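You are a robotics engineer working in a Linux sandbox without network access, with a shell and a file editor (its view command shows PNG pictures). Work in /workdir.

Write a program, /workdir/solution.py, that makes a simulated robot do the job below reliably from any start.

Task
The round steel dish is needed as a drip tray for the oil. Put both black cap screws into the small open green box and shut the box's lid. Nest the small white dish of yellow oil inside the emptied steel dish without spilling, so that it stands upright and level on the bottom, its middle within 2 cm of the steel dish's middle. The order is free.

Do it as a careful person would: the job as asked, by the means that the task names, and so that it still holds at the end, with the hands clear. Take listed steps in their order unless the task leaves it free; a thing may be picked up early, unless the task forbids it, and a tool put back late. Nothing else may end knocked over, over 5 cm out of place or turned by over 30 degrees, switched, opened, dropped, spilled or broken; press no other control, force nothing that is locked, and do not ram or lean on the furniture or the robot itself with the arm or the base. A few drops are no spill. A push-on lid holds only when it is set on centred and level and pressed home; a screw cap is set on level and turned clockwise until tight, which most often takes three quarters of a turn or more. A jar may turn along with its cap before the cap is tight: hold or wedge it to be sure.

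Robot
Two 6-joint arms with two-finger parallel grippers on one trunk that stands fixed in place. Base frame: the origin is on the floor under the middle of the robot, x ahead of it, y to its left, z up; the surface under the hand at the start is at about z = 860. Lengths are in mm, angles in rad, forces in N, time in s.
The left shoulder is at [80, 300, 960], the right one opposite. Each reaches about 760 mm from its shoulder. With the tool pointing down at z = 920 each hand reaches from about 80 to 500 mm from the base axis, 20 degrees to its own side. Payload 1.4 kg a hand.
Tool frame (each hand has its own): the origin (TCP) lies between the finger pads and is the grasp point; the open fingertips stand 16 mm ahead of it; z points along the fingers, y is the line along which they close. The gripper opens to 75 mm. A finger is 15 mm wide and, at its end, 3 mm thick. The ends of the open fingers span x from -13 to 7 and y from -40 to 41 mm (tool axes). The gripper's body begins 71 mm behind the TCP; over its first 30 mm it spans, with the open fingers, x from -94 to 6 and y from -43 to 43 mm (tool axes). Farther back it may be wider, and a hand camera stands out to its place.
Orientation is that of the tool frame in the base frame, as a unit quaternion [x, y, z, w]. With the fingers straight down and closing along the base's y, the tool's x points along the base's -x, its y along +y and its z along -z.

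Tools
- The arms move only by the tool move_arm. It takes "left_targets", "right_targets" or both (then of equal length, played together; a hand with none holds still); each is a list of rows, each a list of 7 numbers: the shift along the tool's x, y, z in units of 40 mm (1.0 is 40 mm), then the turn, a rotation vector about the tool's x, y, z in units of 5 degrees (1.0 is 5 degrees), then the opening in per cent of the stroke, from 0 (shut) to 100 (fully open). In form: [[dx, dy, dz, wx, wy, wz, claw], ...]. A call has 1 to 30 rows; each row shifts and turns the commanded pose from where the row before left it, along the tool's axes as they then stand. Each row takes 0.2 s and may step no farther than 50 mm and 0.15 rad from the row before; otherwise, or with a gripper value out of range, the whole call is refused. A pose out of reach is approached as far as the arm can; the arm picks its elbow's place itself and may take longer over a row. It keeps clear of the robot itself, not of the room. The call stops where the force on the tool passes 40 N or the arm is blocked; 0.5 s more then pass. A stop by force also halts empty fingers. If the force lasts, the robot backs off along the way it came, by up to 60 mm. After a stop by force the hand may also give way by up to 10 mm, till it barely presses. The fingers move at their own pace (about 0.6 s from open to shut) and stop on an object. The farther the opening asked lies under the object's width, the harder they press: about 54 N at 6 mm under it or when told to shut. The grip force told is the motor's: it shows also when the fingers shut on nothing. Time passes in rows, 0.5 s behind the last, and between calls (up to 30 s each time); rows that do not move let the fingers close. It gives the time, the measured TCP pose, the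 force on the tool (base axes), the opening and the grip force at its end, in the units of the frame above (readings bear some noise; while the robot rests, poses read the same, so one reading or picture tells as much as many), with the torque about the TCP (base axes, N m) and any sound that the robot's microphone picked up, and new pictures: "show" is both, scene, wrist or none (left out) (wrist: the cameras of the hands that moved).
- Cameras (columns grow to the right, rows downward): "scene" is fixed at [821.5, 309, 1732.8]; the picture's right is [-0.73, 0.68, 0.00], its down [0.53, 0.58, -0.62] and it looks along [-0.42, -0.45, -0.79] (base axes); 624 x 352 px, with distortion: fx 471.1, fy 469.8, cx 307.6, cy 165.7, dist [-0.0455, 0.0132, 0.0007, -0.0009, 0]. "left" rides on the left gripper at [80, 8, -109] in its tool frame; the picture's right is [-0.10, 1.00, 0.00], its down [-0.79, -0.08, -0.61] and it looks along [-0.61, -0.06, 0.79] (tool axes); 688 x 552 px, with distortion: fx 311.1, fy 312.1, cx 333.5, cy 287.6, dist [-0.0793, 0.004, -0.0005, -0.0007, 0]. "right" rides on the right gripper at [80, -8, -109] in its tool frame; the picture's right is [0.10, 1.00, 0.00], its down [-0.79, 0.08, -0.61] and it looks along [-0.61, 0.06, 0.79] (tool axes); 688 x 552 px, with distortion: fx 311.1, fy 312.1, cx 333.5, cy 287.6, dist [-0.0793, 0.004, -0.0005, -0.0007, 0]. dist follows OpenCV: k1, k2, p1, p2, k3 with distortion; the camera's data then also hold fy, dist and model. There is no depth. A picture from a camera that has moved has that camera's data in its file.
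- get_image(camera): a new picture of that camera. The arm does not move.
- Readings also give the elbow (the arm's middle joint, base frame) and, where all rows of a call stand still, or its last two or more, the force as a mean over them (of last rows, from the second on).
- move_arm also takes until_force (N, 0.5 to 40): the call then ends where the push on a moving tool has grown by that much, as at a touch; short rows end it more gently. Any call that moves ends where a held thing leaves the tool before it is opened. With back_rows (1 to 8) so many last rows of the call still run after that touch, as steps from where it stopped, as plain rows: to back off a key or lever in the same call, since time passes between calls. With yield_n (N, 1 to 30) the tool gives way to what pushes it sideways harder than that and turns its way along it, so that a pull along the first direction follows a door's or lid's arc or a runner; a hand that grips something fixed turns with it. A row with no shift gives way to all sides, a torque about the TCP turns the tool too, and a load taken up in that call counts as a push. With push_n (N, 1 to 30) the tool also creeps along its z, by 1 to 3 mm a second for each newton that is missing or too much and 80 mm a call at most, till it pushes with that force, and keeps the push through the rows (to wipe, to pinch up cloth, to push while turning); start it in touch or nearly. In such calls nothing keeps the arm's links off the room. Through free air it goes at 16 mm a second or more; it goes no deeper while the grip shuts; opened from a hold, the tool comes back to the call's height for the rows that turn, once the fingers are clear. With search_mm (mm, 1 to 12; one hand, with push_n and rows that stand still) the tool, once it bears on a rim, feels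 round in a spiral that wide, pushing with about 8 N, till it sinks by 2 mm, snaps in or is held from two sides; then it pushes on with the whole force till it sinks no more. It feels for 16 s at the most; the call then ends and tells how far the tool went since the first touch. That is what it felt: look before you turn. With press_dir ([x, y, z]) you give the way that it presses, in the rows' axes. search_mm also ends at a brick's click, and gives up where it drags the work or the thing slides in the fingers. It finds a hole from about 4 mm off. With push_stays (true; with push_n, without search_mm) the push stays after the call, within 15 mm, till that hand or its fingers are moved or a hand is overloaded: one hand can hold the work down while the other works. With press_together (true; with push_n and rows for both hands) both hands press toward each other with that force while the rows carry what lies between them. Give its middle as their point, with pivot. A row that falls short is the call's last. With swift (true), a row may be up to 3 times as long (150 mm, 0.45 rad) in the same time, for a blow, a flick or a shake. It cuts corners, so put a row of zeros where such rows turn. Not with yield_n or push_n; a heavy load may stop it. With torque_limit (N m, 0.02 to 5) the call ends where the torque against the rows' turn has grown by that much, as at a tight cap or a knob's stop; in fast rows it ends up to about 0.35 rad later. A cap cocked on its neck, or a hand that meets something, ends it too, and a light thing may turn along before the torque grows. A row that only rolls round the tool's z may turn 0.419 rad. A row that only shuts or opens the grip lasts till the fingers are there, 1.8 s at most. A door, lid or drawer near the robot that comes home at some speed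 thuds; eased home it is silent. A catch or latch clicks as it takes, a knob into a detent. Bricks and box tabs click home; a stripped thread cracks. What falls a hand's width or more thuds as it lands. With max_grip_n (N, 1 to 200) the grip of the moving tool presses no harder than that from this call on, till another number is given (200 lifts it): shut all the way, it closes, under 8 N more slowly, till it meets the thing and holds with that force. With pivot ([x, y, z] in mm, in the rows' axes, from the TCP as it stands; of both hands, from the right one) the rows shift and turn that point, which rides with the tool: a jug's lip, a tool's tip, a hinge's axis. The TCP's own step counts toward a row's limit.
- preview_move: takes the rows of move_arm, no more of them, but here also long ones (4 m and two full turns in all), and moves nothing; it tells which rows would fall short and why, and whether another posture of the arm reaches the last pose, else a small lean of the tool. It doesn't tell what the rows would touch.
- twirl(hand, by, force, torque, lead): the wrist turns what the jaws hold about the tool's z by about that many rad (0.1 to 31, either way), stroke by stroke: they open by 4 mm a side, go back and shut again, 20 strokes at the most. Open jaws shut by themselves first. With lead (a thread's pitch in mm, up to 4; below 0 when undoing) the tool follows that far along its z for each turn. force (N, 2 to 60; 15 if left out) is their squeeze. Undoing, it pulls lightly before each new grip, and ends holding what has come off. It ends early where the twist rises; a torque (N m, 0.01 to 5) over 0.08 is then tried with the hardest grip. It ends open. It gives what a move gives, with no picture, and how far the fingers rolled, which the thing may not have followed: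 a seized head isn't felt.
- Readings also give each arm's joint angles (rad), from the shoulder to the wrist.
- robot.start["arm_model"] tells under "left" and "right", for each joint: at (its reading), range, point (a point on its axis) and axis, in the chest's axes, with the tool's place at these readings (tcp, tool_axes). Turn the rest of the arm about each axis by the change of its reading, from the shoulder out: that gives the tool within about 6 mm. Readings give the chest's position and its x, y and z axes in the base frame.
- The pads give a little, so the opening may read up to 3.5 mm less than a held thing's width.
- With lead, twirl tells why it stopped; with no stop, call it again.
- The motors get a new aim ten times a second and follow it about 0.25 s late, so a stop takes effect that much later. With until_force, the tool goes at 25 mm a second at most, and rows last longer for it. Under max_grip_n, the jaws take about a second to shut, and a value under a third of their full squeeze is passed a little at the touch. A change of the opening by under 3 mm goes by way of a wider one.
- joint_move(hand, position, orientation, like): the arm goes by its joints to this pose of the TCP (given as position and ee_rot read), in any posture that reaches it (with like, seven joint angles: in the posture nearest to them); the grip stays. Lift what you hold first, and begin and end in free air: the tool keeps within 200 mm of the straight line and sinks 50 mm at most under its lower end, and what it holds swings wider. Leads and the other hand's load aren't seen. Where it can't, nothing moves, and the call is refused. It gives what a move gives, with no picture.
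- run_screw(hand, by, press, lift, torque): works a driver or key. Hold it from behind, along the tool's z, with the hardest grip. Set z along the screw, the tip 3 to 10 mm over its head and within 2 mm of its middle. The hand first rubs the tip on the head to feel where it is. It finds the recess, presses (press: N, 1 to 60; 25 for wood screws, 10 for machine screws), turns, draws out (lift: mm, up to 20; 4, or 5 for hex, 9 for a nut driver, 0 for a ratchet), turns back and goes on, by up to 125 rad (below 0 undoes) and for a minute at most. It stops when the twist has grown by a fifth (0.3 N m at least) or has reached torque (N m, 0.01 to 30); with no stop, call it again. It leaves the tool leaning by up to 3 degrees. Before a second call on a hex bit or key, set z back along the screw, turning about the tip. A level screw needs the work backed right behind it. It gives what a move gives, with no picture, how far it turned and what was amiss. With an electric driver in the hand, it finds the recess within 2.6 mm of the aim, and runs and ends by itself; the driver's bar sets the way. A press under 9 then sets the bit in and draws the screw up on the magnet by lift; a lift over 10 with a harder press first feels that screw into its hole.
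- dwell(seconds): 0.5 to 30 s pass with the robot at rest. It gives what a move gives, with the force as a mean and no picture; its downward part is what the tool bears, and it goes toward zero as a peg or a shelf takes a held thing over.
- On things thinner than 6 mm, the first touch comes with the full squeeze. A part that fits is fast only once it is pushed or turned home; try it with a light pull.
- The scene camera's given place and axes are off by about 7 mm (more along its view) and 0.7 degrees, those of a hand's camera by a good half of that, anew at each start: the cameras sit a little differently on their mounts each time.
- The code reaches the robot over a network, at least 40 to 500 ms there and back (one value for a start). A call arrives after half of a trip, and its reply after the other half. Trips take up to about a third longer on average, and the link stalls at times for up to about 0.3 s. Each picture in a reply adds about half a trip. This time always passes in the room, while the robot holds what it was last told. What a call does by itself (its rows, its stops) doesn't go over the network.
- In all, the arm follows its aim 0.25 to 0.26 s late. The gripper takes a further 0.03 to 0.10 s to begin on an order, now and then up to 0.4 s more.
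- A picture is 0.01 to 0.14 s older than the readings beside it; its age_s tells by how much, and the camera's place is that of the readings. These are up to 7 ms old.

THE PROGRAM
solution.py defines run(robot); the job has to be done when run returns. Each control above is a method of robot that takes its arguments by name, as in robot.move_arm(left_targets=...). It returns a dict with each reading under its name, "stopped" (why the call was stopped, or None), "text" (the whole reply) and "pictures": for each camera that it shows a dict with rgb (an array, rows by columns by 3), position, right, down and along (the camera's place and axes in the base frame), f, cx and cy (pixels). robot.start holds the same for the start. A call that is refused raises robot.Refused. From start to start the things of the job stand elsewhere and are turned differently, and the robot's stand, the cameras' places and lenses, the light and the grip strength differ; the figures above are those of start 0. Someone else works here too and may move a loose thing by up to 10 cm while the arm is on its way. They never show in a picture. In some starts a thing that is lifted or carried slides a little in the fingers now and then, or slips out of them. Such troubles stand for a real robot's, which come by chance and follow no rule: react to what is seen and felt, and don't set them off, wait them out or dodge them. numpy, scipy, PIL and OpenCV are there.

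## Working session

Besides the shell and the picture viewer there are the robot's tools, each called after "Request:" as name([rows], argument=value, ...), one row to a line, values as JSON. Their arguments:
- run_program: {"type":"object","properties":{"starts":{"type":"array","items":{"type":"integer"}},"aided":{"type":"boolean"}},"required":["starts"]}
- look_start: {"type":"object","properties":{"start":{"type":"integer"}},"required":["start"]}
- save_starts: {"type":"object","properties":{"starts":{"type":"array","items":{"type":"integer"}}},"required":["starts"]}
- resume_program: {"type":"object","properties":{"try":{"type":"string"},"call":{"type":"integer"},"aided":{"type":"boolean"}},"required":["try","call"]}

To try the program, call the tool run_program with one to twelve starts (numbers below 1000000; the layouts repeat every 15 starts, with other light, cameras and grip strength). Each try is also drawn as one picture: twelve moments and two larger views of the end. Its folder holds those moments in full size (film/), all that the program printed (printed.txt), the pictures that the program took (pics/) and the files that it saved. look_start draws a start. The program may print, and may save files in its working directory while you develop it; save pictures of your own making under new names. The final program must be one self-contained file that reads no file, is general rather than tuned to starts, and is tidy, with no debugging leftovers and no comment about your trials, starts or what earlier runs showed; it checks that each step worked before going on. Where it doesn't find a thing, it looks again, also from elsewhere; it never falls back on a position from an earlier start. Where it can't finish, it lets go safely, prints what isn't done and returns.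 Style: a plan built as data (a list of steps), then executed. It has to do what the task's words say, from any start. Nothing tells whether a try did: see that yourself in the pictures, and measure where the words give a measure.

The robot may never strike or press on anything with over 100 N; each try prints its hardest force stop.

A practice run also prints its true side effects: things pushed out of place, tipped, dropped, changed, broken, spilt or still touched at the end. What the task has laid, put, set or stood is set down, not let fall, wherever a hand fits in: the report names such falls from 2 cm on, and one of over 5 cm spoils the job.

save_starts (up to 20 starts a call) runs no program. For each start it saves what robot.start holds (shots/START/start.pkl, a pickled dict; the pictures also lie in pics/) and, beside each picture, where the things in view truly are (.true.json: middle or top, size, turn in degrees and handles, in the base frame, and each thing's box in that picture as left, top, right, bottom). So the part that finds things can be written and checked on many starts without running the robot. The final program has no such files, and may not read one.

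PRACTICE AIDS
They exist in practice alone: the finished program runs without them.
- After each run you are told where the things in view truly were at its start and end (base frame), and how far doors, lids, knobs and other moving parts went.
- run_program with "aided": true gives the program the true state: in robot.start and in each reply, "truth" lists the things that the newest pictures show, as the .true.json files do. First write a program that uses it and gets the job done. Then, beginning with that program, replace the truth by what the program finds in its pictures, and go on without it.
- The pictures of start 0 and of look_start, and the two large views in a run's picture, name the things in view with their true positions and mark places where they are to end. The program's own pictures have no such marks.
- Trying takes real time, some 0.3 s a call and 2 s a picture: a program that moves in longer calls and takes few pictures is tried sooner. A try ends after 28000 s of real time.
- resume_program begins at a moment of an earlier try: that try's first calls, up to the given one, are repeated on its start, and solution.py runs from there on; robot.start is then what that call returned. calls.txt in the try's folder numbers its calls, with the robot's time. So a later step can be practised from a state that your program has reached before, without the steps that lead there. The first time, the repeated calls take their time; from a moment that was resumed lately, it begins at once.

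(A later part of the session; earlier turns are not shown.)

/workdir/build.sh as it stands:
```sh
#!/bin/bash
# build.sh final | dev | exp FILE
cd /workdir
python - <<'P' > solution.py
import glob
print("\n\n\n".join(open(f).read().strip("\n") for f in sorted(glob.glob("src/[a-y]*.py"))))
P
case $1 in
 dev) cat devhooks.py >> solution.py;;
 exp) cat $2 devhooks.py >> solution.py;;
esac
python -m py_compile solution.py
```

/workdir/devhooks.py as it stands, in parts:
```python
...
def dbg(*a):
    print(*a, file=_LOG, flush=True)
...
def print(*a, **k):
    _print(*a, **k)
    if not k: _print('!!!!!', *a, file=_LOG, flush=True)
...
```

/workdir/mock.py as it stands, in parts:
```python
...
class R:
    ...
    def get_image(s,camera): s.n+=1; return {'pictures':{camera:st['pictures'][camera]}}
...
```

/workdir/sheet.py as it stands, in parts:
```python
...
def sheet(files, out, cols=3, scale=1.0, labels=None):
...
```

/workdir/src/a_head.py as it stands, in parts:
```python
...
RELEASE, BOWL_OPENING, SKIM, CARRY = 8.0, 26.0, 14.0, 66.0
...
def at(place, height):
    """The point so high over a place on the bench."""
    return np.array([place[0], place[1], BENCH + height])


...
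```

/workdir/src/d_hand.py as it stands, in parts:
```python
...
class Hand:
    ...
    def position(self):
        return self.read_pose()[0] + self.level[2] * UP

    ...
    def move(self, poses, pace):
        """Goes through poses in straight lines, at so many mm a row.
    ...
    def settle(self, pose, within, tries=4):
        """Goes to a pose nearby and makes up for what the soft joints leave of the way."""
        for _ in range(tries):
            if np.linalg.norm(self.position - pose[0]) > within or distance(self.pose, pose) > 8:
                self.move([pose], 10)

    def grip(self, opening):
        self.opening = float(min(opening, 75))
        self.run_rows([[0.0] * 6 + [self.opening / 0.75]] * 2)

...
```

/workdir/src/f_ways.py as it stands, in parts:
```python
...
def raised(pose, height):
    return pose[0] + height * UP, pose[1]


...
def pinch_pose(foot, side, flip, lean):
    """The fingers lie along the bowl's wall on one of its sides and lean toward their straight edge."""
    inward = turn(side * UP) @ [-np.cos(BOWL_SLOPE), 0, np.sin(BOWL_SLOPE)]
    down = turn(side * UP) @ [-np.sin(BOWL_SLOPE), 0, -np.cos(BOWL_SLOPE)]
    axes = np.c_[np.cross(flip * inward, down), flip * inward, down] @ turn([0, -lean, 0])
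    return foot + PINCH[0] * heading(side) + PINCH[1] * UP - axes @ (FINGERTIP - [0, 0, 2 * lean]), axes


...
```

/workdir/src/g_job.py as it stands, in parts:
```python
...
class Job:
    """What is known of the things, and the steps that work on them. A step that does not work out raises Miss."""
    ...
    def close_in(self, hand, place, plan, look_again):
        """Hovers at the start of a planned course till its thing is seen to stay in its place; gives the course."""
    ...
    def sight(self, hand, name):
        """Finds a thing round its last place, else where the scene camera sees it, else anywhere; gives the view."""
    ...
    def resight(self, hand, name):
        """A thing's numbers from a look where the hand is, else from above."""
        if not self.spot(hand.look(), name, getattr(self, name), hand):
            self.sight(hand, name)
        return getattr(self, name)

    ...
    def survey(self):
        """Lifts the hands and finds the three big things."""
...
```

View /workdir/pics/a.png

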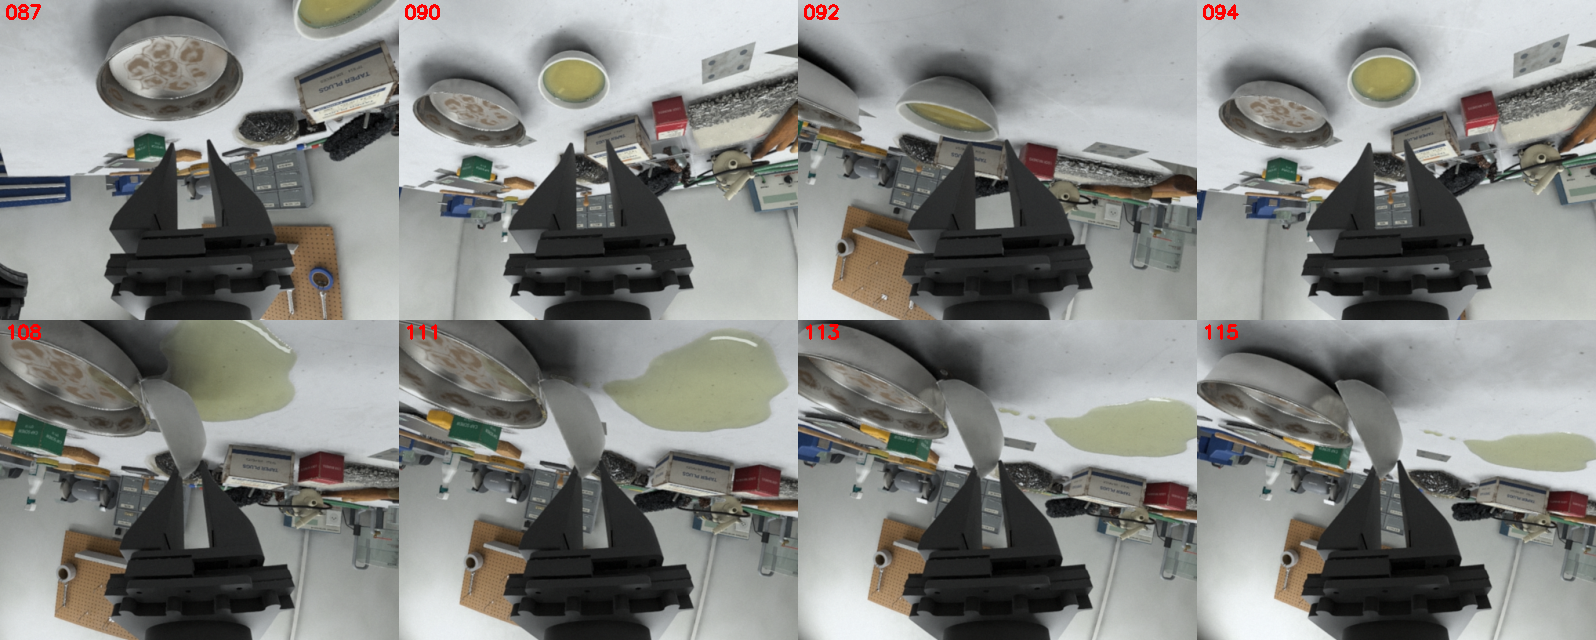

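```bash
cd /workdir && cat > e10.py <<'E'

# experiment: report the state of the pinch at a resumed moment
def run(robot):
    hand = Hand.__new__(Hand)
    r = robot.get_image(camera='left')
    for t in r.get('truth', []):
        if t['name'] in ('dish of linseed oil',): print({k: t[k] for k in t if k in ('centre', 'yaw', 'tilt', 'size')})
    for k in ('left_position', 'left_ee_rot', 'left_grip_width', 'left_gripper_force', 'left_ft_force'): print(k, r.get(k, robot.start.get(k)))
E
./build.sh exp e10.py; grep -n "pick_bowl" -A45 runs/017_start9/dbg.txt | cut -c1-150 | head -52; grep -n "pick_bowl" -A45 runs/022_start114/dbg.txt | cut -c1-150 | head -44
```

```text
139:===== pick_bowl
140-#70 t143.1 l 18r 387.8mm -> [545.6 -65.3 994.7] F [-6.5  5.3 -2.5] w 25.8 
141-  v16 find_steel lv [4.3 1.5] -9.0 n [ 578.6 -107.3] [] m0.75/240
142-#72 t146.7 l 8r 136.7mm -> [ 564.4   66.8 1002.8] F [ 7.  -2.9  1.9] w 25.8 
143-  v17 find_bowl lv [3.3 1.8] -7.7 n [611.8  58.8] [] m0.95/213
144-  bowl_pinch [601.4 100.9 891.1] tilt 48 q [-19.  51.  70.  23.   3. -25.] open 26.0 
145-#74 t150.3 l 11r 104.4mm -> [600.5  99.4 929.6] F [ 0.7 -0.9  1.5] w 25.8 
146-  v18 find_bowl lv [3.6 1.8] -10.7 n [614.5  58.2] [] m0.97/193
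147-#76 t152.0 l 2r 5.8mm -> [602.1  99.8 929. ] F [-5.4  1.8  0.1] w 25.8 
148-#77 t153.2 l 2r 3.7mm -> [604.8 100.3 932. ] F [ 1.5 -0.4  0.4] w 25.8 
149-#78 t154.7 l 4r 20.3mm -> [604.5 100.3 917.2] F [-0.6  0.6  1.2] w 25.8 
150-#79 t156.2 l 4r 14.2mm -> [603.7 100.7 902.1] F [ 0.1 -0.7  0.7] w 25.8 
151-   TRUE dish of linseed oil [609.0, 62.0, 877.0] 5.0 4 
152-#80 t157.6 l 2r 0.0mm -> [603.4 100.6 900.2] F [-3.5  1.7  0.4] w 7.0 
153-===== seat_bowl
154-   TRUE dish of linseed oil [604.0, 65.0, 925.0] 5.0 3 
155-#81 t160.5 l 11r 80.0mm -> [599.5 103.5 950.6] F [ 0.4 -0.6 -3.7] w 7.0 
156-   TRUE dish of linseed oil [601.0, 40.0, 875.0] 10.0 0 
157-#82 t163.4 l 16r 173.1mm -> [584.2   8.9 966.7] F [ 4.2 -2.1  1.2] w 0.0 stopped in row 11 (left hand): the held thing left the tool; the commande
158-!!!!! nest_bowl: the bowl slipped out of the fingers
159-===== regroup
160:===== pick_bowl
161-#83 t166.5 l 12r 102.1mm -> [ 544.6  -74.4 1014.3] F [-5.   4.5 -2.1] w 26.0 
162-  v19 find_steel lv [4.1 0.4] -10.9 n [ 578.8 -108.6] [] m0.80/240
163-#85 t169.7 l 6r 71.5mm -> [ 559.2   -7.  1002. ] F [-3.7  2.7 -2.6] w 26.0 
164-  v20 find_bowl lv [4.2 1.1] -10.4 n [598.7  36.6] [] m0.63/240
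165-  bowl_pinch [595.8  79.9 891.1] tilt 48 q [-20.  50.  68.  24.  -4. -18.] open 26.0 
166-#87 t173.7 l 11r 125.3mm -> [597.2  80.6 937.5] F [ 1.3 -1.1  2.3] w 26.0 
167-  v21 find_bowl NONE
168-#89 t176.9 l 8r 86.4mm -> [ 557.7   56.2 1004.9] F [-1.6  1.7 -0.5] w 26.0 
169-  v22 find_bowl lv [3.4 1.8] -6.5 n [603.3  35.3] [] m0.71/211
170-#91 t180.1 l 8r 94.5mm -> [601.3  79.6 928.6] F [-3.2 -0.4  1.5] w 26.0 
171-  v23 find_bowl NONE
172-#93 t183.2 l 8r 88.9mm -> [ 562.2   54.7 1000.8] F [-1.5  1.6 -1. ] w 26.0 
173-  v24 find_bowl lv [3.3 2. ] -6.1 n [602.7  34.7] [] m0.72/212
174-#95 t186.4 l 9r 88.2mm -> [601.9  78.7 930. ] F [ 2.1 -0.1  1.9] w 26.0 
175-#96 t188.1 l 5r 19.0mm -> [599.7  79.3 912.1] F [ 0.3 -0.7  2.7] w 26.0 
176-#97 t189.6 l 4r 13.9mm -> [598.8  79.9 896.6] F [0.2 0.5 2.7] w 26.0 
177-#98 t190.8 l 2r 5.2mm -> [598.5  76.3 895.1] F [2.4 0.6 0.4] w 26.0 
178-#99 t192.1 l 2r 13.2mm -> [600.3  78.5 895.8] F [ 3.6 -1.4 -0.4] w 26.0 
179-   TRUE dish of linseed oil [601.0, 44.0, 876.0] 7.0 3 
180-#100 t193.4 l 2r 0.0mm -> [600.3  78.3 895.8] F [ 1.9 -0.1  0.1] w 10.4 
181-!!!!! nest_bowl: the fingers did not get the bowl's wall
182-===== regroup
183-   TRUE dish of linseed oil [601.0, 43.0, 875.0] 9.0 0 
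184-#101 t194.7 l 2r 0.0mm -> [600.3  78.3 895.9] F [ 1.4 -1.9 -1.9] w 18.5 
185-#102 t196.4 l 5r 31.2mm -> [599.7  79.3 923.1] F [-1.8  1.1 -2.7] w 18.5 
186:===== pick_bowl
187-#103 t199.2 l 10r 182.8mm -> [ 543.1  -84.  1005.6] F [0.4 0.6 1.8] w 26.3 
188-  v25 find_steel lv [4.  0.6] -11.1 n [ 579.5 -107.2] [] m0.80/240
189-#105 t202.3 l 8r 140.3mm -> [ 563.4   57.1 1005.2] F [-10.1   3.3  -4.7] w 26.3 
190-  v26 find_bowl lv [3.5 1.9] -6.1 n [602.5  38.4] [] m0.72/223
163:===== pick_bowl
164-#75 t144.4 l 18r 389.4mm -> [ 546.4  -67.1 1000.2] F [-6.   4.9 -1.3] w 26.2 
165-  v19 find_steel lv [4.8 1.2] -8.8 n [ 578.6 -107.6] [] m0.74/240
166-#77 t148.4 l 12r 152.9mm -> [581.7  81.8 998.8] F [ 1.9 -0.4  1.6] w 26.2 
167-  v20 find_bowl lv [3.8 1.6] -6.8 n [613.5  57.6] [] m0.96/217
168-  bowl_pinch [603.2  99.8 891.1] tilt 48 q [-19.  50.  69.  23.   3. -25.] open 26.0 
169-#79 t151.7 l 11r 82.0mm -> [602.1 100.5 925.8] F [1.  0.2 2.5] w 26.2 
170-  v21 find_bowl lv [4.2 1.6] -10.6 n [615.2  57.6] [] m1.00/191
171-#81 t153.1 l 2r 7.4mm -> [603.9 100.  929. ] F [-0.6 -1.2  0.6] w 26.2 
172-#82 t154.5 l 4r 17.6mm -> [606.  100.3 917.2] F [0.1 0.5 1.3] w 26.2 
173-#83 t155.9 l 4r 14.3mm -> [604.1 100.5 901.5] F [ 0.4 -0.6  1.7] w 26.2 
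174-   TRUE dish of linseed oil [610.0, 62.0, 878.0] 6.0 5 
175-#84 t157.1 l 2r 0.0mm -> [604.1 100.6 901.1] F [ 0.  -0.5  1.1] w 6.8 
176-===== seat_bowl
177-   TRUE dish of linseed oil [604.0, 64.0, 877.0] 6.0 5 
178-#85 t158.6 l 4r 29.1mm -> [599.5 102.4 901.9] F [ 0.9 -0.5 -3.5] w 6.8 
179-   TRUE dish of linseed oil [605.0, 64.0, 882.0] 6.0 5 
180-#86 t159.6 l 2r 10.3mm -> [600.8 101.6 907.1] F [ 1.3 -0.9 -3.7] w 6.8 
181-   TRUE dish of linseed oil [608.0, 63.0, 889.0] 6.0 5 
182-#87 t160.4 l 1r 4.6mm -> [603.3 100.8 914.1] F [ 4.7 -1.1 -2.7] w 6.8 
183-   TRUE dish of linseed oil [602.0, 32.0, 893.0] 6.0 5 
184-#88 t161.8 l 4r 39.8mm -> [595.5  67.  917.1] F [-0.3  0.  -1.3] w 6.8 
185-   TRUE dish of linseed oil [600.0, 32.0, 937.0] 6.0 5 
186-#89 t164.1 l 8r 64.1mm -> [593.8  67.2 962.7] F [ 1.3 -0.9 -5.7] w 6.8 
187-   TRUE dish of linseed oil [601.0, 31.0, 939.0] 6.0 5 
188-#90 t165.1 l 2r 10.8mm -> [595.8  68.9 963.5] F [-4.   1.8 -2.5] w 6.8 
189-   TRUE dish of linseed oil [576.0, -98.0, 946.0] 5.0 4 
190-#91 t168.3 l 13r 138.2mm -> [567.8 -65.5 972.4] F [-10.9  10.5  -4.8] w 6.8 
191-  v22 find_steel lv [5.3 1.3] -12.7 n [ 581.5 -109.2] [] m0.75/225
192-   TRUE dish of linseed oil [577.0, -102.0, 946.0] 6.0 5 
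193-#93 t170.0 l 2r 4.7mm -> [571.3 -65.7 972.4] F [-7.6  5.2 -3.6] w 6.8 
194-   TRUE dish of linseed oil [578.0, -101.0, 901.0] 6.0 5 
195-#94 t172.3 l 8r 46.8mm -> [572.2 -65.7 927.4] F [ 3.7 -3.5  1. ] w 6.8 
196-   TRUE dish of linseed oil [577.0, -100.0, 891.0] 6.0 5 
197-#95 t173.9 l 5r 11.5mm -> [569.8 -67.5 917.2] F [ 5.5 -4.   1.3] w 6.8 
198-   TRUE dish of linseed oil [578.0, -102.0, 889.0] 6.0 0 
199-#96 t174.9 l 2r 0.0mm -> [571.  -68.4 918.1] F [-0.3 -0.2  0.3] w 25.8 
200-#97 t176.9 l 7r 56.5mm -> [573.9 -71.3 965.6] F [ 4.4 -3.3 -0.9] w 25.8 
201-===== check_bowl
202-#98 t180.2 l 13r 42.5mm -> [ 547.5  -80.6 1015.3] F [-6.2  5.1 -3.1] w 25.8 
203-  v23 find_steel lv [ 4.5 -0.1] -11.5 n [ 578.8 -109.1] [] m0.69/240
204-  v23 find_bowl lv [4.6 0.3] -25.4 n [ 576.1 -111.1] [] m0.98/217
205-#100 t185.1 l 18r 406.3mm -> [ 391.5  302.2 1022.6] F [ 2.7  0.5 -0.1] w 25.8 
206-!!!!! The job is done.
```

Request:
resume_program(try="026_start204", call=81, aided=true)

```text
start 204: the program ran to its end; ended at 148 s after 4 calls; force stops 0; side effects: oil dish is still touched; picture: runs/027_start204/film.png
truly, at the start (base frame, mm): cap screw middle [580.0, -75.0, 890.0], turned -90.0 degrees; cap screw box top [713.0, -343.0, 862.0], turned -89.0 degrees; cap screw middle [580.0, -125.0, 890.0], turned -90.0 degrees; cap screw box lid middle [670.0, -343.0, 941.0], turned to 120.0 degrees (shut 0.0, open 150.0); dish of linseed oil middle [610.0, 62.0, 875.0], turned 6.0 degrees; parts dish top [580.0, -100.0, 874.0], turned -90.0 degrees; steel parts dish middle [580.0, -100.0, 881.0], turned -90.0 degrees; cap screw box middle [713.0, -343.0, 887.0], turned -89.0 degrees; button middle [756.0, -450.0, 884.0], slid to -0.0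 (shut 0.0, open 2.0); lock washer box lid middle [753.0, 149.0, 903.0], turned to -0.0 degrees (shut 0.0, open 150.0); lock washer box middle [755.0, 149.0, 881.0], turned -100.0 degrees; wood moisture meter middle [775.0, -450.0, 872.0], turned -90.0 degrees
truly, at the end (base frame, mm): cap screw box lid middle [714.0, -347.0, 915.0], turned to -0.0 degrees (shut 0.0, open 150.0); dish of linseed oil middle [600.0, 64.0, 875.0], turned -2.0 degrees; parts dish top [580.0, -100.0, 874.0], turned -90.0 degrees; lock washer box lid middle [753.0, 149.0, 903.0], turned to -0.0 degrees (shut 0.0, open 150.0); lock washer box middle [755.0, 149.0, 881.0], turned -100.0 degrees; taper plug box middle [793.0, 44.0, 887.0], turned -91.0 degrees; steel parts dish middle [580.0, -100.0, 881.0], turned -90.0 degrees; taper plug box lid middle [795.0, 44.0, 914.0], turned to -0.0 degrees (shut 0.0, open 150.0); rusty cup brush middle [904.0, 148.0, 898.0], turned 160.0 degrees; screw bag middle [901.0, 267.0, 871.0], turned -90.0 degrees; stripping disc middle [928.0, 77.0, 905.0], turned -91.0 degrees; clamp lever middle [919.0, -20.0, 869.0], turned to -0.0 degrees (shut 0.0, open 40.0); clamp arm middle [924.0, -22.0, 894.0], turned to -0.0 degrees (shut 0.0, open 90.0); old file handle middle [949.0, 25.0, 878.0], turned -89.0 degrees; cap screw box middle [712.0, -347.0, 887.0], turned -98.0 degrees; wire wheel middle [980.0, 135.0, 885.0], turned -89.0 degrees
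truly, parts that move: cap screw box lid turns from 0 (shut) to 150 (open) degrees: 120 at the start, -0 to 123.5 on the way, -0 at the end; button slides from 0 (shut) to 2 (open) mm: -0 at the start, -0 to -0 on the way, -0 at the end; lock washer box lid turns from 0 (shut) to 150 (open) degrees: -0 at the start, -0 to -0 on the way, -0 at the end; taper plug box lid turns from 0 (shut) to 150 (open) degrees: -0 at the start, -0 to -0 on the way, -0 at the end; clamp arm turns from 0 (shut) to 90 (open) degrees: -0 at the start, -0 to -0 on the way, -0 at the end; clamp lever turns from 0 (shut) to 40 (open) degrees: -0 at the start, -0 to -0 on the way, -0 at the end; parts scale tare button slides from 0 (shut) to 2 (open) mm: -0 at the start, -0 to -0 on the way, -0 at the end
{'centre': [600.0, 64.0, 875.0], 'size': [85.0, 83.0, 30.0], 'yaw': -2.0, 'tilt': 1}
left_position [598.4, 100.2, 900.3]
left_ee_rot [-0.07, 0.905, -0.154, 0.389]
left_grip_width 8.4
left_gripper_force 55.2
left_ft_force [-2.3, -0.3, -2.9]
```

Request:
resume_program(try="026_start204", call=85, aided=true)

```text
start 204: the program ran to its end; ended at 154 s after 4 calls; force stops 0; side effects: oil dish is still touched; picture: runs/028_start204/film.png
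truly, at the start (base frame, mm): cap screw middle [580.0, -75.0, 890.0], turned -90.0 degrees; cap screw box top [713.0, -343.0, 862.0], turned -89.0 degrees; cap screw middle [580.0, -125.0, 890.0], turned -90.0 degrees; cap screw box lid middle [670.0, -343.0, 941.0], turned to 120.0 degrees (shut 0.0, open 150.0); dish of linseed oil middle [610.0, 62.0, 875.0], turned 6.0 degrees; parts dish top [580.0, -100.0, 874.0], turned -90.0 degrees; steel parts dish middle [580.0, -100.0, 881.0], turned -90.0 degrees; cap screw box middle [713.0, -343.0, 887.0], turned -89.0 degrees; button middle [756.0, -450.0, 884.0], slid to -0.0 (shut 0.0, open 2.0); lock washer box lid middle [753.0, 149.0, 903.0], turned to -0.0 degrees (shut 0.0, open 150.0); lock washer box middle [755.0, 149.0, 881.0], turned -100.0 degrees; wood moisture meter middle [775.0, -450.0, 872.0], turned -90.0 degrees
truly, at the end (base frame, mm): cap screw box top [712.0, -347.0, 862.0], turned -98.0 degrees; cap screw box lid middle [714.0, -347.0, 915.0], turned to -0.0 degrees (shut 0.0, open 150.0); dish of linseed oil middle [599.0, 31.0, 934.0], turned -2.0 degrees; parts dish top [580.0, -100.0, 874.0], turned -90.0 degrees; lock washer box lid middle [753.0, 149.0, 903.0], turned to -0.0 degrees (shut 0.0, open 150.0); steel parts dish middle [580.0, -100.0, 881.0], turned -90.0 degrees; lock washer box middle [755.0, 149.0, 881.0], turned -100.0 degrees; taper plug box lid middle [795.0, 44.0, 914.0], turned to -0.0 degrees (shut 0.0, open 150.0); taper plug box middle [793.0, 44.0, 887.0], turned -91.0 degrees; rusty cup brush middle [904.0, 148.0, 898.0], turned 160.0 degrees; stripping disc middle [928.0, 77.0, 905.0], turned -91.0 degrees; clamp lever middle [919.0, -20.0, 869.0],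 turned to -0.0 degrees (shut 0.0, open 40.0); clamp arm middle [924.0, -22.0, 894.0], turned to -0.0 degrees (shut 0.0, open 90.0); screw bag middle [901.0, 267.0, 871.0], turned -90.0 degrees; cap screw box middle [712.0, -347.0, 887.0], turned -98.0 degrees; old file handle middle [949.0, 25.0, 878.0], turned -89.0 degrees
truly, parts that move: cap screw box lid turns from 0 (shut) to 150 (open) degrees: 120 at the start, -0 to 120 on the way, -0 at the end; button slides from 0 (shut) to 2 (open) mm: -0 at the start, -0 to -0 on the way, -0 at the end; lock washer box lid turns from 0 (shut) to 150 (open) degrees: -0 at the start, -0 to -0 on the way, -0 at the end; taper plug box lid turns from 0 (shut) to 150 (open) degrees: -0 at the start, -0 to -0 on the way, -0 at the end; clamp lever turns from 0 (shut) to 40 (open) degrees: -0 at the start, -0 to -0 on the way, -0 at the end; clamp arm turns from 0 (shut) to 90 (open) degrees: -0 at the start, -0 to -0 on the way, -0 at the end
{'centre': [599.0, 31.0, 934.0], 'size': [85.0, 83.0, 30.0], 'yaw': -2.0, 'tilt': 4}
left_position [595.6, 66.3, 959.8]
left_ee_rot [-0.07, 0.902, -0.157, 0.397]
left_grip_width 8.0
left_gripper_force 55.2
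left_ft_force [-6.3, 1.7, -3.7]
```

```bash
cd /workdir && python dg.py '016*' '017*' '022*' | sed 's/ .*|P/ P/' | cut -c1-150; grep -h "bowl_pinch" runs/022*/dbg.txt
```

```text
016_start3 P23 w4.0 b59/2 b59/4 b64/0 b18/1 b15/1 b14/0
016_start8 P43 w3.6 b55/4 b60/3 b67/3 b63/2 b20/2 b15/2 b14/0
017_start2 P43 w3.4 b53/2 b62/1 b58/1 b60/1 b22/1 b15/1 b14/0
017_start4 P43 w4.2 b55/1 b64/3 b59/5 b59/5 b28/6 b16/6 b14/0
017_start6 P38 w2.2 b54/1 b58/4 b57/1 b62/0 b20/0 b14/1 b14/0
017_start9 P48 w8.7 b47/4 b59/2 b63/2 b65/1 b32/2 b14/1 b14/0
017_start10 P38 w2.7 b55/2 b54/4 b56/4 b60/1 b17/1 b15/2 b14/0
017_start12 P38 w3.8 b54/2 b60/0 b55/1 b62/2 b16/2 b15/3 b14/0
022_start107 P43 w3.0 b1/1 b8/0 b13/1 b13/1 b62/1 b67/2 b66/1 b21/1 b15/2 b14/0
022_start109 P43 w4.3 b4/1 b9/1 b15/3 b12/1 b63/2 b68/2 b34/3 b15/3 b14/0
022_start110 P43 w3.2 b1/3 b6/2 b10/2 b12/2 b63/2 b67/2 b28/2 b15/2 b14/0
022_start111 P38 w2.7 b2/2 b11/1 b8/4 b56/4 b61/3 b65/5 b65/5 b56/3 b58/2 b19/2 b15/2 b14/0
022_start112 P38 w3.9 b1/2 b7/2 b11/3 b10/3 b60/3 b65/4 b67/4 b22/3 b16/4 b14/0
022_start114 P48 w6.8 b2/5 b7/5 b14/5 b18/5 b62/5 b64/5 b71/4 b71/5 b26/5 b16/5 b14/0
022_start116 P20 w3.1 b5/2 b13/2 b12/2 b63/2 b63/2 b22/2 b15/2 b14/0
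022_start117 P38 w4.0 b9/2 b10/2 b4/1 b9/2 b64/3 b66/3 b65/3 b20/3 b15/3 b14/0
022_start118 P38 w3.4 b1/2 b6/1 b9/1 b11/2 b59/3 b68/3 b65/1 b20/1 b14/1 b14/0
022_start119 P23 w3.4 b5/1 b11/1 b11/0 b63/0 b61/1 b65/1 b24/1 b14/1 b14/0
  bowl_pinch [534.3 161.6 892.2] tilt 43 q [-13.  65.  89.  23.  -3. -21.] open 26.0 
  bowl_pinch [474.6 210.7 892.2] tilt 43 q [-10.  79. 108.  18.   1. -25.] open 26.0 
  bowl_pinch [611.4 166.9 892.2] tilt 43 q [-12.  50.  65.  32.   3. -27.] open 26.0 
  bowl_pinch [498.1 211.  893.2] tilt 38 q [ -8.  72.  96.  28.  -2. -24.] open 26.0 
  bowl_pinch [547.2 158.1 893.2] tilt 38 q [-14.  60.  78.  34.   1. -29.] open 26.0 
  bowl_pinch [603.2  99.8 891.1] tilt 48 q [-19.  50.  69.  23.   3. -25.] open 26.0 
  bowl_pinch [512.4 232.  896.2] tilt 20 q [ -4.  60.  73.  57.   0. -56.] open 26.0 
  bowl_pinch [634.8 296.4 893.2] tilt 38 q [  2.  44.  51.  45.  -3. -24.] open 26.0 
  bowl_pinch [601.6 286.8 893.2] tilt 38 q [  1.  52.  66.  39.  -2. -25.] open 26.0 
  bowl_pinch [469.3 187.8 895.6] tilt 23 q [-11.  68.  86.  49.  -0. -44.] open 26.0 
```

```bash
cd /workdir && ls runs/027_start204/pics runs/028_start204/pics | tr '\n' ' '; python - <<'E'
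import cv2,glob
from sheet import sheet
fs=[sorted(glob.glob(f'runs/{r}/pics/*_left.png'))[-1] for r in ('027_start204','028_start204')]+['runs/026_start204/pics/108_left.png']
print(fs)
sheet([cv2.imread(f)[90:350,150:430] for f in fs],'pics/a.png',3,1.9,[1,2,3])
E
```

```text
runs/027_start204/pics: 102_scene.json 102_scene.png 103_left.json 103_left.png 104_right.json 104_right.png 105_left.json 105_left.png  runs/028_start204/pics: 107_scene.json 107_scene.png 108_left.json 108_left.png 109_right.json 109_right.png 110_left.json 110_left.png ['runs/027_start204/pics/105_left.png', 'runs/028_start204/pics/110_left.png', 'runs/026_start204/pics/108_left.png']
```

View /workdir/pics/a.png

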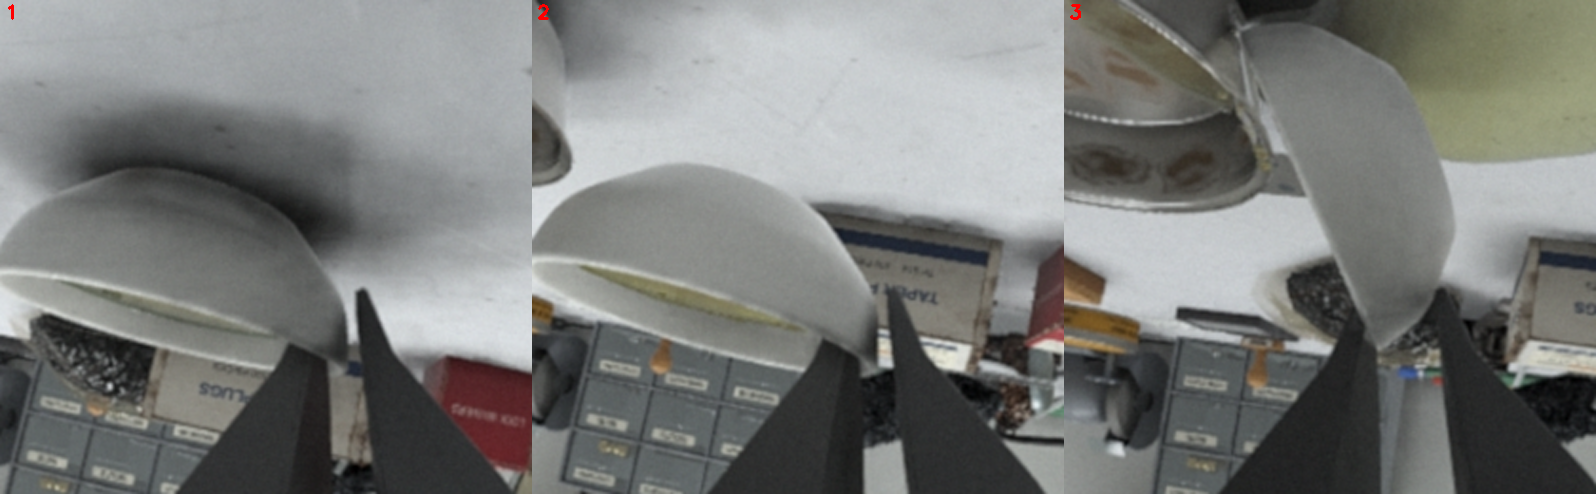

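```bash
cd /workdir && cat > e11.py <<'E'

# experiment: pinch the bowl in several ways without lifting it
def run(robot):
    job = Job(robot); hand = job.left; hand.opening = BOWL_OPENING
    job.survey()
    for side, lean, dz in [(100, .8, 0), (100, .8, 4), (100, .8, 7), (100, .4, 0), (100, .4, 4), (70, .8, 0), (85, .8, 0), (115, .8, 0), (130, .8, 0), (100, .7, 0), (100, .8, 0)]:
        try:
            job.sight(hand, 'bowl')
            def plan():
                poses = [pinch_pose(at(job.bowl, 0), np.radians(side), flip, lean) for flip in (-1, 1)]
                pose = raised(max(poses, key=lambda p: p[1][0, 2]), dz)
                return [raised(pose, 45), pose]
            _, pose = job.close_in(hand, job.bowl, plan, lambda: job.resight(hand, 'bowl'))
            hand.move([raised(pose, 13)], 6); hand.settle(raised(pose, 13), 3, 2)
            hand.move([pose], 4); hand.settle(pose, 2, 3)
            r0 = robot.get_image(camera='left'); b0 = [t for t in r0['truth'] if t['name'] == 'dish of linseed oil'][0]
            hand.grip(0)
            r = robot.get_image(camera='left'); b = [t for t in r['truth'] if t['name'] == 'dish of linseed oil'][0]
            cv2.imwrite(f'p{side}_{lean}_{dz}.png', r['pictures']['left']['rgb'][..., ::-1])
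            dbg('PINCH', side, lean, dz, 'w', hand.width, 'in bowl frame', (side - b['yaw']) % 360, 'zerr %.1f' % (hand.position[2] - pose[0][2]), b0['centre'], b0['yaw'], b0['tilt'], '->', b['centre'], b['yaw'], b['tilt'])
            hand.grip(BOWL_OPENING); hand.move([raised(hand.pose, 30)], 8)
        except Miss as m:
            dbg('PINCH', side, lean, dz, m)
E
./build.sh exp e11.py
```

```text
(no output)
```

Request:
resume_program(try="026_start204", call=68, aided=true)

```text
start 204: the program ran to its end; ended at 323 s after 169 calls; force stops 0; side effects: none; picture: runs/029_start204/film.png
truly, at the start (base frame, mm): cap screw middle [580.0, -75.0, 890.0], turned -90.0 degrees; cap screw box top [713.0, -343.0, 862.0], turned -89.0 degrees; cap screw middle [580.0, -125.0, 890.0], turned -90.0 degrees; cap screw box lid middle [670.0, -343.0, 941.0], turned to 120.0 degrees (shut 0.0, open 150.0); dish of linseed oil middle [610.0, 62.0, 875.0], turned 6.0 degrees; parts dish top [580.0, -100.0, 874.0], turned -90.0 degrees; steel parts dish middle [580.0, -100.0, 881.0], turned -90.0 degrees; cap screw box middle [713.0, -343.0, 887.0], turned -89.0 degrees; button middle [756.0, -450.0, 884.0], slid to -0.0 (shut 0.0, open 2.0); lock washer box lid middle [753.0, 149.0, 903.0], turned to -0.0 degrees (shut 0.0, open 150.0); lock washer box middle [755.0, 149.0, 881.0], turned -100.0 degrees; wood moisture meter middle [775.0, -450.0, 872.0], turned -90.0 degrees
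truly, at the end (base frame, mm): cap screw box top [712.0, -347.0, 862.0], turned -98.0 degrees; cap screw box lid middle [714.0, -347.0, 915.0], turned to -0.0 degrees (shut 0.0, open 150.0); dish of linseed oil middle [612.0, 42.0, 875.0], turned -6.0 degrees; parts dish top [580.0, -100.0, 874.0], turned -90.0 degrees; lock washer box lid middle [753.0, 149.0, 903.0], turned to -0.0 degrees (shut 0.0, open 150.0); lock washer box middle [755.0, 149.0, 881.0], turned -100.0 degrees; steel parts dish middle [580.0, -100.0, 881.0], turned -90.0 degrees; taper plug box lid middle [795.0, 44.0, 914.0], turned to -0.0 degrees (shut 0.0, open 150.0); taper plug box middle [793.0, 44.0, 887.0], turned -91.0 degrees; rusty cup brush middle [904.0, 148.0, 898.0], turned 160.0 degrees; stripping disc middle [928.0, 77.0, 905.0], turned -91.0 degrees; screw bag middle [901.0, 267.0, 871.0], turned -90.0 degrees; clamp lever middle [919.0, -20.0, 869.0], turned to -0.0 degrees (shut 0.0, open 40.0); clamp arm middle [924.0, -22.0, 894.0], turned to -0.0 degrees (shut 0.0, open 90.0); old file handle middle [949.0, 25.0, 878.0], turned -89.0 degrees; cap screw box middle [712.0, -347.0, 887.0], turned -98.0 degrees
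truly, parts that move: cap screw box lid turns from 0 (shut) to 150 (open) degrees: 120 at the start, -0 to 123.5 on the way, -0 at the end; button slides from 0 (shut) to 2 (open) mm: -0 at the start, -0 to -0 on the way, -0 at the end; lock washer box lid turns from 0 (shut) to 150 (open) degrees: -0 at the start, -0 to -0 on the way, -0 at the end; taper plug box lid turns from 0 (shut) to 150 (open) degrees: -0 at the start, -0 to -0 on the way, -0 at the end; clamp arm turns from 0 (shut) to 90 (open) degrees: -0 at the start, -0 to -0 on the way, -0 at the end; clamp lever turns from 0 (shut) to 40 (open) degrees: -0 at the start, -0 to -0 on the way, -0 at the end; parts scale tare button slides from 0 (shut) to 2 (open) mm: -0 at the start, -0 to -0 on the way, -0 at the end
```

```bash
cd /workdir && grep -h "PINCH\|NONE" runs/029_start204/dbg.txt
```

```text
  v0 find_box NONE
  v0 find_box NONE
PINCH 100 0.8 0 w 6.3 in bowl frame 98.0 zerr -0.6 [610.0, 62.0, 875.0] 6.0 0 -> [608.0, 59.0, 877.0] 2.0 5
PINCH 100 0.8 4 w 3.5 in bowl frame 100.0 zerr 0.3 [608.0, 58.0, 875.0] 1.0 0 -> [608.0, 57.0, 876.0] 0.0 2
PINCH 100 0.8 7 w 2.8 in bowl frame 97.0 zerr -1.0 [608.0, 56.0, 875.0] 1.0 0 -> [609.0, 56.0, 876.0] 3.0 2
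PINCH 100 0.4 0 w 1.8 in bowl frame 96.0 zerr 0.9 [609.0, 56.0, 875.0] 3.0 0 -> [610.0, 51.0, 875.0] 4.0 0
PINCH 100 0.4 4 w 1.8 in bowl frame 94.0 zerr -3.0 [610.0, 51.0, 875.0] 4.0 0 -> [611.0, 48.0, 875.0] 6.0 1
  v16 find_bowl NONE
PINCH 70 0.8 0 w 8.4 in bowl frame 70.0 zerr 0.3 [611.0, 47.0, 875.0] 6.0 0 -> [610.0, 50.0, 876.0] 0.0 3
PINCH 85 0.8 0 w 4.2 in bowl frame 85.0 zerr 0.9 [610.0, 50.0, 875.0] 0.0 0 -> [610.0, 48.0, 877.0] 0.0 5
PINCH 115 0.8 0 w 2.8 in bowl frame 119.0 zerr 2.8 [611.0, 52.0, 875.0] 0.0 0 -> [612.0, 48.0, 876.0] -4.0 4
PINCH 130 0.8 0 w 7.3 in bowl frame 137.0 zerr -1.6 [613.0, 49.0, 875.0] -3.0 0 -> [610.0, 48.0, 877.0] -7.0 5
PINCH 100 0.7 0 w 4.2 in bowl frame 105.0 zerr -0.2 [612.0, 48.0, 875.0] -6.0 0 -> [612.0, 47.0, 879.0] -5.0 10
PINCH 100 0.8 0 w 4.2 in bowl frame 106.0 zerr 0.7 [612.0, 45.0, 875.0] -5.0 0 -> [612.0, 44.0, 878.0] -6.0 8
```

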